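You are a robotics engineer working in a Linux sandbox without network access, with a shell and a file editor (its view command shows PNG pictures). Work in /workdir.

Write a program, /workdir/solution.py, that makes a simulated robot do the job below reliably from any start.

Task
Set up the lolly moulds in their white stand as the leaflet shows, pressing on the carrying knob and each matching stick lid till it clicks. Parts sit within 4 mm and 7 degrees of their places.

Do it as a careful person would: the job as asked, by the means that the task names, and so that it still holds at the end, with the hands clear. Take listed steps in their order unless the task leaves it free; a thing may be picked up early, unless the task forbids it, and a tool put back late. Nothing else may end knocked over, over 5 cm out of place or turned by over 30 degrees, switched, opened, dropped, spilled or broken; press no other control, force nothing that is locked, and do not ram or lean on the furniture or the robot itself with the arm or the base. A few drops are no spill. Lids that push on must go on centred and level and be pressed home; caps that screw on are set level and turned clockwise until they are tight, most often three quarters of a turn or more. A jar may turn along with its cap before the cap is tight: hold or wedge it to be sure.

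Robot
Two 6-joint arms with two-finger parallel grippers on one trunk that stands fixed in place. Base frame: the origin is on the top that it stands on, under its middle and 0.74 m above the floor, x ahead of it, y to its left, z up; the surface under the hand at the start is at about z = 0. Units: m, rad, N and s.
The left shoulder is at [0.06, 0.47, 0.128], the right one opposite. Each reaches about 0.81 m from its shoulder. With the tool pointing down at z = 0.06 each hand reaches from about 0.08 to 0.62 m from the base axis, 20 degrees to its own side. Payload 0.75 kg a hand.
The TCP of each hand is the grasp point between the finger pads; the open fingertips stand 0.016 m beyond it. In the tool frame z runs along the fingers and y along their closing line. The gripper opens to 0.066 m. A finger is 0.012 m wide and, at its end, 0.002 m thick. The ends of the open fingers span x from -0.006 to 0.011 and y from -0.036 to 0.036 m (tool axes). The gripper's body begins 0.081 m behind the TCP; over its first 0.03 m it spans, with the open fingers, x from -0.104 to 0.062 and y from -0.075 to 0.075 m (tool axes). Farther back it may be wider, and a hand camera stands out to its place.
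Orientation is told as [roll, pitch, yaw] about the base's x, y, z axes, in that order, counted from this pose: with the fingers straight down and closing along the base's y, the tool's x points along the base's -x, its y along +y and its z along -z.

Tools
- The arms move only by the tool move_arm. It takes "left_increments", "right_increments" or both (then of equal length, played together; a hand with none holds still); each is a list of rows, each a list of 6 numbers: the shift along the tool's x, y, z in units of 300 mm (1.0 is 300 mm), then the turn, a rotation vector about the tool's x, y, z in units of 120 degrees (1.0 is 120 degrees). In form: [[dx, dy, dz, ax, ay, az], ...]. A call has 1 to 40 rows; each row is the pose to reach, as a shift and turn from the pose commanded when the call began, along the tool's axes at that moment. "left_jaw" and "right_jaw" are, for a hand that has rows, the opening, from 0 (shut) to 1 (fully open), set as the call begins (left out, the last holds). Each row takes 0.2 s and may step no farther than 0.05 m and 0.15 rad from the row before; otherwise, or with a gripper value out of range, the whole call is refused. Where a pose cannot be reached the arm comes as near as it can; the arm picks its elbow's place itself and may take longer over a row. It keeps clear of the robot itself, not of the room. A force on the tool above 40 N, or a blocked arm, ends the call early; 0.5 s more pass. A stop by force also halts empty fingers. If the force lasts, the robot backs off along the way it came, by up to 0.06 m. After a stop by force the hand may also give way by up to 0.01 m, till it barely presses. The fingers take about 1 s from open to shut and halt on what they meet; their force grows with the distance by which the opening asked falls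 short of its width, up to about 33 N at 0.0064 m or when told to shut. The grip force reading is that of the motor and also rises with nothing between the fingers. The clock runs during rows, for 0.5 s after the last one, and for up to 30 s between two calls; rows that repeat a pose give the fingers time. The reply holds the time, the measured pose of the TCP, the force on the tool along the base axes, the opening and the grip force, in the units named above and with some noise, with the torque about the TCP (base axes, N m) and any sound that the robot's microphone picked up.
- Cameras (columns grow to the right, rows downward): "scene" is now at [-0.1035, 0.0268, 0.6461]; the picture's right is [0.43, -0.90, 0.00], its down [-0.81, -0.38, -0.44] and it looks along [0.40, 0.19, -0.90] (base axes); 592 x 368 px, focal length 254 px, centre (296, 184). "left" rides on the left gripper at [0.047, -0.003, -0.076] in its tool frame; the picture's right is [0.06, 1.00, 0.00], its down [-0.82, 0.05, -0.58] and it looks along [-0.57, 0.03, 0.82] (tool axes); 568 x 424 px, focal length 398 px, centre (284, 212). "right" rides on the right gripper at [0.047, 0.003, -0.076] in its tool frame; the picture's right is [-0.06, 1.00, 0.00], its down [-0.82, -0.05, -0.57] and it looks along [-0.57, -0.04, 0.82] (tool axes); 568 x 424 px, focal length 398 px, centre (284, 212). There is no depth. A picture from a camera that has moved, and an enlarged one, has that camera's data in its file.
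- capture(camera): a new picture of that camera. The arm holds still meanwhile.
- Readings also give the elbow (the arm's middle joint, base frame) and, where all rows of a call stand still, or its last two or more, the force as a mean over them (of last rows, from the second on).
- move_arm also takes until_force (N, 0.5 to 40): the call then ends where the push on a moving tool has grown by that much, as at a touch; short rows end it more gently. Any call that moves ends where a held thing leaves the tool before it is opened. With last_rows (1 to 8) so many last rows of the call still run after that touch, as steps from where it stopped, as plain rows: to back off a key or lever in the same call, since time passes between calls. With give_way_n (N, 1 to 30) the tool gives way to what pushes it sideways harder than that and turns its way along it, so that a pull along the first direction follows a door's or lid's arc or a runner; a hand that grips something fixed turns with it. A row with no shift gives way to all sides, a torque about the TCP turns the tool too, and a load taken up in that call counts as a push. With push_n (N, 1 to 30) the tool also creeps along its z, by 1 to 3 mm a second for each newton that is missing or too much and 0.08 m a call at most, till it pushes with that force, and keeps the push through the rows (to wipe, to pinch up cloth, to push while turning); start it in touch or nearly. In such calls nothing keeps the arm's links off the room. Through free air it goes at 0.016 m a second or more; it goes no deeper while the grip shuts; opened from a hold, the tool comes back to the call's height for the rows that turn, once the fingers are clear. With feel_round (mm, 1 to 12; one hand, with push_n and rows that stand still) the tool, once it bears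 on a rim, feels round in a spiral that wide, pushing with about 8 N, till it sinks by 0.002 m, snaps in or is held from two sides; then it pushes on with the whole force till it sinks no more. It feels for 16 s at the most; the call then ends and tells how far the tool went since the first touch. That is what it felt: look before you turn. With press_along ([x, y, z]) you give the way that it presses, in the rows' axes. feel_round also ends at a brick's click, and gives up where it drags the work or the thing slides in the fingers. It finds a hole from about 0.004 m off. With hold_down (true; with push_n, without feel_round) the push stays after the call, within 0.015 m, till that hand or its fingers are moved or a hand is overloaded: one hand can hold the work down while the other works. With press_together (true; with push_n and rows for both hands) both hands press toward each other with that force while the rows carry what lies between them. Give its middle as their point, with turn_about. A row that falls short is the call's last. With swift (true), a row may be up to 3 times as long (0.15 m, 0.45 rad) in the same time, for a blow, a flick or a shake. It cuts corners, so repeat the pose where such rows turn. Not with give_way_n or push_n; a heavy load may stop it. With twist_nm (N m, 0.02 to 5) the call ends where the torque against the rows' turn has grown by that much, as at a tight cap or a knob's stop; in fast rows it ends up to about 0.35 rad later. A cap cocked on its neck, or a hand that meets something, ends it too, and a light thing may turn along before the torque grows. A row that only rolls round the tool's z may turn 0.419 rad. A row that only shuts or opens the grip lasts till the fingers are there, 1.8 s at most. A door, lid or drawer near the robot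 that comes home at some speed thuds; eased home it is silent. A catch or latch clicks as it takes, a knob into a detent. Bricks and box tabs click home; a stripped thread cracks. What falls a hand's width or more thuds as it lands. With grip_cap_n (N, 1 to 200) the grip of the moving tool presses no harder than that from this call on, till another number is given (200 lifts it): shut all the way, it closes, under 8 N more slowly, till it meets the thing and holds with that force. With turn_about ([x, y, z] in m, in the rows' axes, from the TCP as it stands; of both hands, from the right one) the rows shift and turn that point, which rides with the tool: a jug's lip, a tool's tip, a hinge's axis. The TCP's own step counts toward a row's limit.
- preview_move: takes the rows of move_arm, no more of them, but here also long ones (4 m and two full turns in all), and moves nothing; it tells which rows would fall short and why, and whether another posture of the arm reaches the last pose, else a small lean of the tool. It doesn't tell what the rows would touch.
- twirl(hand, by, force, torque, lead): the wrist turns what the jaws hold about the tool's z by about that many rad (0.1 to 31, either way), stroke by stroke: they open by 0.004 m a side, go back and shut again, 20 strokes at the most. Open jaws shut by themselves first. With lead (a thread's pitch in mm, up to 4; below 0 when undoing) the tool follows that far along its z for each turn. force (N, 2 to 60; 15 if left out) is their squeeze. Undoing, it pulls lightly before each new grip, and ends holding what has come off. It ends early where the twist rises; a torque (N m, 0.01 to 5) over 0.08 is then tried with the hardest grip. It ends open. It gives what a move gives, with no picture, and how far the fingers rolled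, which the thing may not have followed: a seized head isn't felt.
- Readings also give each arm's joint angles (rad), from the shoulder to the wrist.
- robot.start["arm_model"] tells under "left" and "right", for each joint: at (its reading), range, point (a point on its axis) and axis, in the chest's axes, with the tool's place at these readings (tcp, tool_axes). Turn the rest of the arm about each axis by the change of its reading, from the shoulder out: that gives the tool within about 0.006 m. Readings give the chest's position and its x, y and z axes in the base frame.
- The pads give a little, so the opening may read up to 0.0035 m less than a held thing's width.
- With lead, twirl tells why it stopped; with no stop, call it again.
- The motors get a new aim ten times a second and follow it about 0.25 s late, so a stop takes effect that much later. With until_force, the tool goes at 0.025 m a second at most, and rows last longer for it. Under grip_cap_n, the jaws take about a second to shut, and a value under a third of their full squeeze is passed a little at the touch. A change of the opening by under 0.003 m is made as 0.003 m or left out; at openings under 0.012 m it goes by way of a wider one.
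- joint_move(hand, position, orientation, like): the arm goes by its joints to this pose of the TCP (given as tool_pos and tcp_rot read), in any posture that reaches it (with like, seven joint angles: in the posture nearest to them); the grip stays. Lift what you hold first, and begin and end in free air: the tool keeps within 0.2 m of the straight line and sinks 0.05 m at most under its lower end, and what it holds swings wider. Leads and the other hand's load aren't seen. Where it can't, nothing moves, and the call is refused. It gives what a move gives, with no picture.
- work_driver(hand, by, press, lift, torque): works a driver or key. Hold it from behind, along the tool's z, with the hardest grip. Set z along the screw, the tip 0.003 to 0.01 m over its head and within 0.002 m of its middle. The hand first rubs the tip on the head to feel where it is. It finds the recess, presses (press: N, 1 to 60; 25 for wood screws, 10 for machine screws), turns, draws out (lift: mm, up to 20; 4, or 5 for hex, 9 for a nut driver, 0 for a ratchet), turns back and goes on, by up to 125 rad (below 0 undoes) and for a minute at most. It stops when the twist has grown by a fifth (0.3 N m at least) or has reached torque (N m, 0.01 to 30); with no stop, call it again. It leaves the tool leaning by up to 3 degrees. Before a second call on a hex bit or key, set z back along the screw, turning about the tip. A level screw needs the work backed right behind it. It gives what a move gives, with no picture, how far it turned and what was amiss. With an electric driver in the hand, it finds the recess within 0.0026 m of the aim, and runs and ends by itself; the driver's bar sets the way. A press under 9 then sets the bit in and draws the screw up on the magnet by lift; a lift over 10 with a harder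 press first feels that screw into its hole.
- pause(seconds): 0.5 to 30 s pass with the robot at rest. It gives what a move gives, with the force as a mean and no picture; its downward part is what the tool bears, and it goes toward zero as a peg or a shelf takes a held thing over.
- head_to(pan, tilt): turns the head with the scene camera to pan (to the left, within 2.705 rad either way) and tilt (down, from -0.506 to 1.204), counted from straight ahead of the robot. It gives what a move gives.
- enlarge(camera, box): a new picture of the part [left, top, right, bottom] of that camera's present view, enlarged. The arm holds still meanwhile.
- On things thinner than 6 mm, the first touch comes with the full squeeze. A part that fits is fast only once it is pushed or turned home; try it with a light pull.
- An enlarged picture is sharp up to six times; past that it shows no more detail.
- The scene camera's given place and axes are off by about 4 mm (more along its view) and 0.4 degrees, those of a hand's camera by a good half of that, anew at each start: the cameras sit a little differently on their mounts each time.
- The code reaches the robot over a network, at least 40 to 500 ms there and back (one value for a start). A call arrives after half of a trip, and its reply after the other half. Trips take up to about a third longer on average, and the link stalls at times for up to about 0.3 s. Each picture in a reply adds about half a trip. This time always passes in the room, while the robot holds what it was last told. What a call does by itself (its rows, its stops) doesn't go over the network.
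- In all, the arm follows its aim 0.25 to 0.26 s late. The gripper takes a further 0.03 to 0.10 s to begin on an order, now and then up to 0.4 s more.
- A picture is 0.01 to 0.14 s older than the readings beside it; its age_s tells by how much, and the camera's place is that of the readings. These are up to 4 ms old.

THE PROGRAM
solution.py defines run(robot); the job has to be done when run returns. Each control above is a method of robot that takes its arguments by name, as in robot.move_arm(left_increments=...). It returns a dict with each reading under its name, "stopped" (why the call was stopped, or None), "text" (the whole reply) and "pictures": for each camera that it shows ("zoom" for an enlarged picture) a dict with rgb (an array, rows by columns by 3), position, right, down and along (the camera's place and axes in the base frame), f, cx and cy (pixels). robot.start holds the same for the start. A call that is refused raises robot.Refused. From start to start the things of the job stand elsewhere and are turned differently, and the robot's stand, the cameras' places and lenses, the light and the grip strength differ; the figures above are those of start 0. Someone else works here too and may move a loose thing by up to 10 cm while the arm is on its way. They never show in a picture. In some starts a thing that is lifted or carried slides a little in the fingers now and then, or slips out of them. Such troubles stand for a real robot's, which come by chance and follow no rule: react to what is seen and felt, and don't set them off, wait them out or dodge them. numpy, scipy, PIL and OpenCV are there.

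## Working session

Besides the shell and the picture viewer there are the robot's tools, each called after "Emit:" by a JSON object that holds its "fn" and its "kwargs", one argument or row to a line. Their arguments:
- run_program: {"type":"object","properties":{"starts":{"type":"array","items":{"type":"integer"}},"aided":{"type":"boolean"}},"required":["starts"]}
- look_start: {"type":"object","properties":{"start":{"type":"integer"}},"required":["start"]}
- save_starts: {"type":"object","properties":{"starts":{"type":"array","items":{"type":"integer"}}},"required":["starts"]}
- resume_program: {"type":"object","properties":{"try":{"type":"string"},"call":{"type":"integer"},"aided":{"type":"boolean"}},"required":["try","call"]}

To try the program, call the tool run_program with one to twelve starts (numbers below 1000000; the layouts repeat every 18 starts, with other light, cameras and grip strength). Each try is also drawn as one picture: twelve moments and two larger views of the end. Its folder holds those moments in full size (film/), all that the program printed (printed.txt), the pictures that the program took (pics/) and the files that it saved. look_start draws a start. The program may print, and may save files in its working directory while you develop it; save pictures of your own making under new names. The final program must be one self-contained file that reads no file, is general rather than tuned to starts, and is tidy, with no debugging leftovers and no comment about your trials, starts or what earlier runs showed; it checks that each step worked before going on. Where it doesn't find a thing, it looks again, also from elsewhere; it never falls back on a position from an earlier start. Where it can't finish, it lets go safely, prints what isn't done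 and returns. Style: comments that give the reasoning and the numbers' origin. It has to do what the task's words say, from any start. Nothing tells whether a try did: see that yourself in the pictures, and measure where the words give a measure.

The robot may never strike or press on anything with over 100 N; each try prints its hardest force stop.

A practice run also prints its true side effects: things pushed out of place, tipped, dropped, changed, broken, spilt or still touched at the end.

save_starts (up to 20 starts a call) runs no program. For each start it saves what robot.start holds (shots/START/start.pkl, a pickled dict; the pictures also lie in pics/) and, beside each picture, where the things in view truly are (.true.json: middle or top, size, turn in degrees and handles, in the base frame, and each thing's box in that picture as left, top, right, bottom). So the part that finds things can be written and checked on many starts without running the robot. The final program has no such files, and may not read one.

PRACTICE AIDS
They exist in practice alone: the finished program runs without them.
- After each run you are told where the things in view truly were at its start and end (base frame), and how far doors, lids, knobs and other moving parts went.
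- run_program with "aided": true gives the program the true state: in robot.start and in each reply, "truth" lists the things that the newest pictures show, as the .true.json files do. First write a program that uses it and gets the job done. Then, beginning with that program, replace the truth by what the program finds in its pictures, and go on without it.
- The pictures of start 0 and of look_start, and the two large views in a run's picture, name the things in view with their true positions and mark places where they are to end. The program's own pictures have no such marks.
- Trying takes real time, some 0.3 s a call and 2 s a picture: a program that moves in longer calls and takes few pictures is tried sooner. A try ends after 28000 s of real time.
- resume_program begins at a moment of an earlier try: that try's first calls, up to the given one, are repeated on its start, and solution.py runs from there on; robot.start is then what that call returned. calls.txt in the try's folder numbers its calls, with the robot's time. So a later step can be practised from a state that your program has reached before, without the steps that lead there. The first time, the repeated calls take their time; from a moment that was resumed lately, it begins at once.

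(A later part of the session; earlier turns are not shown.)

View /workdir/tmp/a.png

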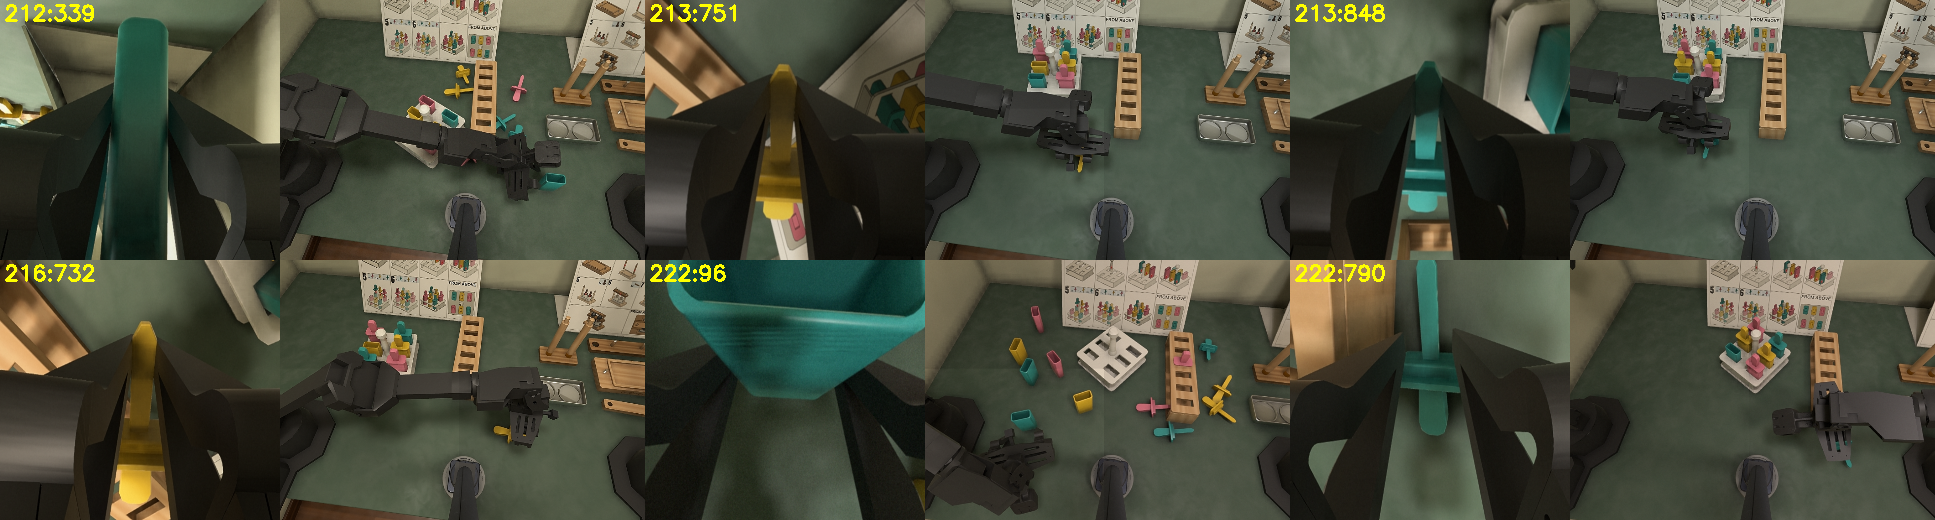

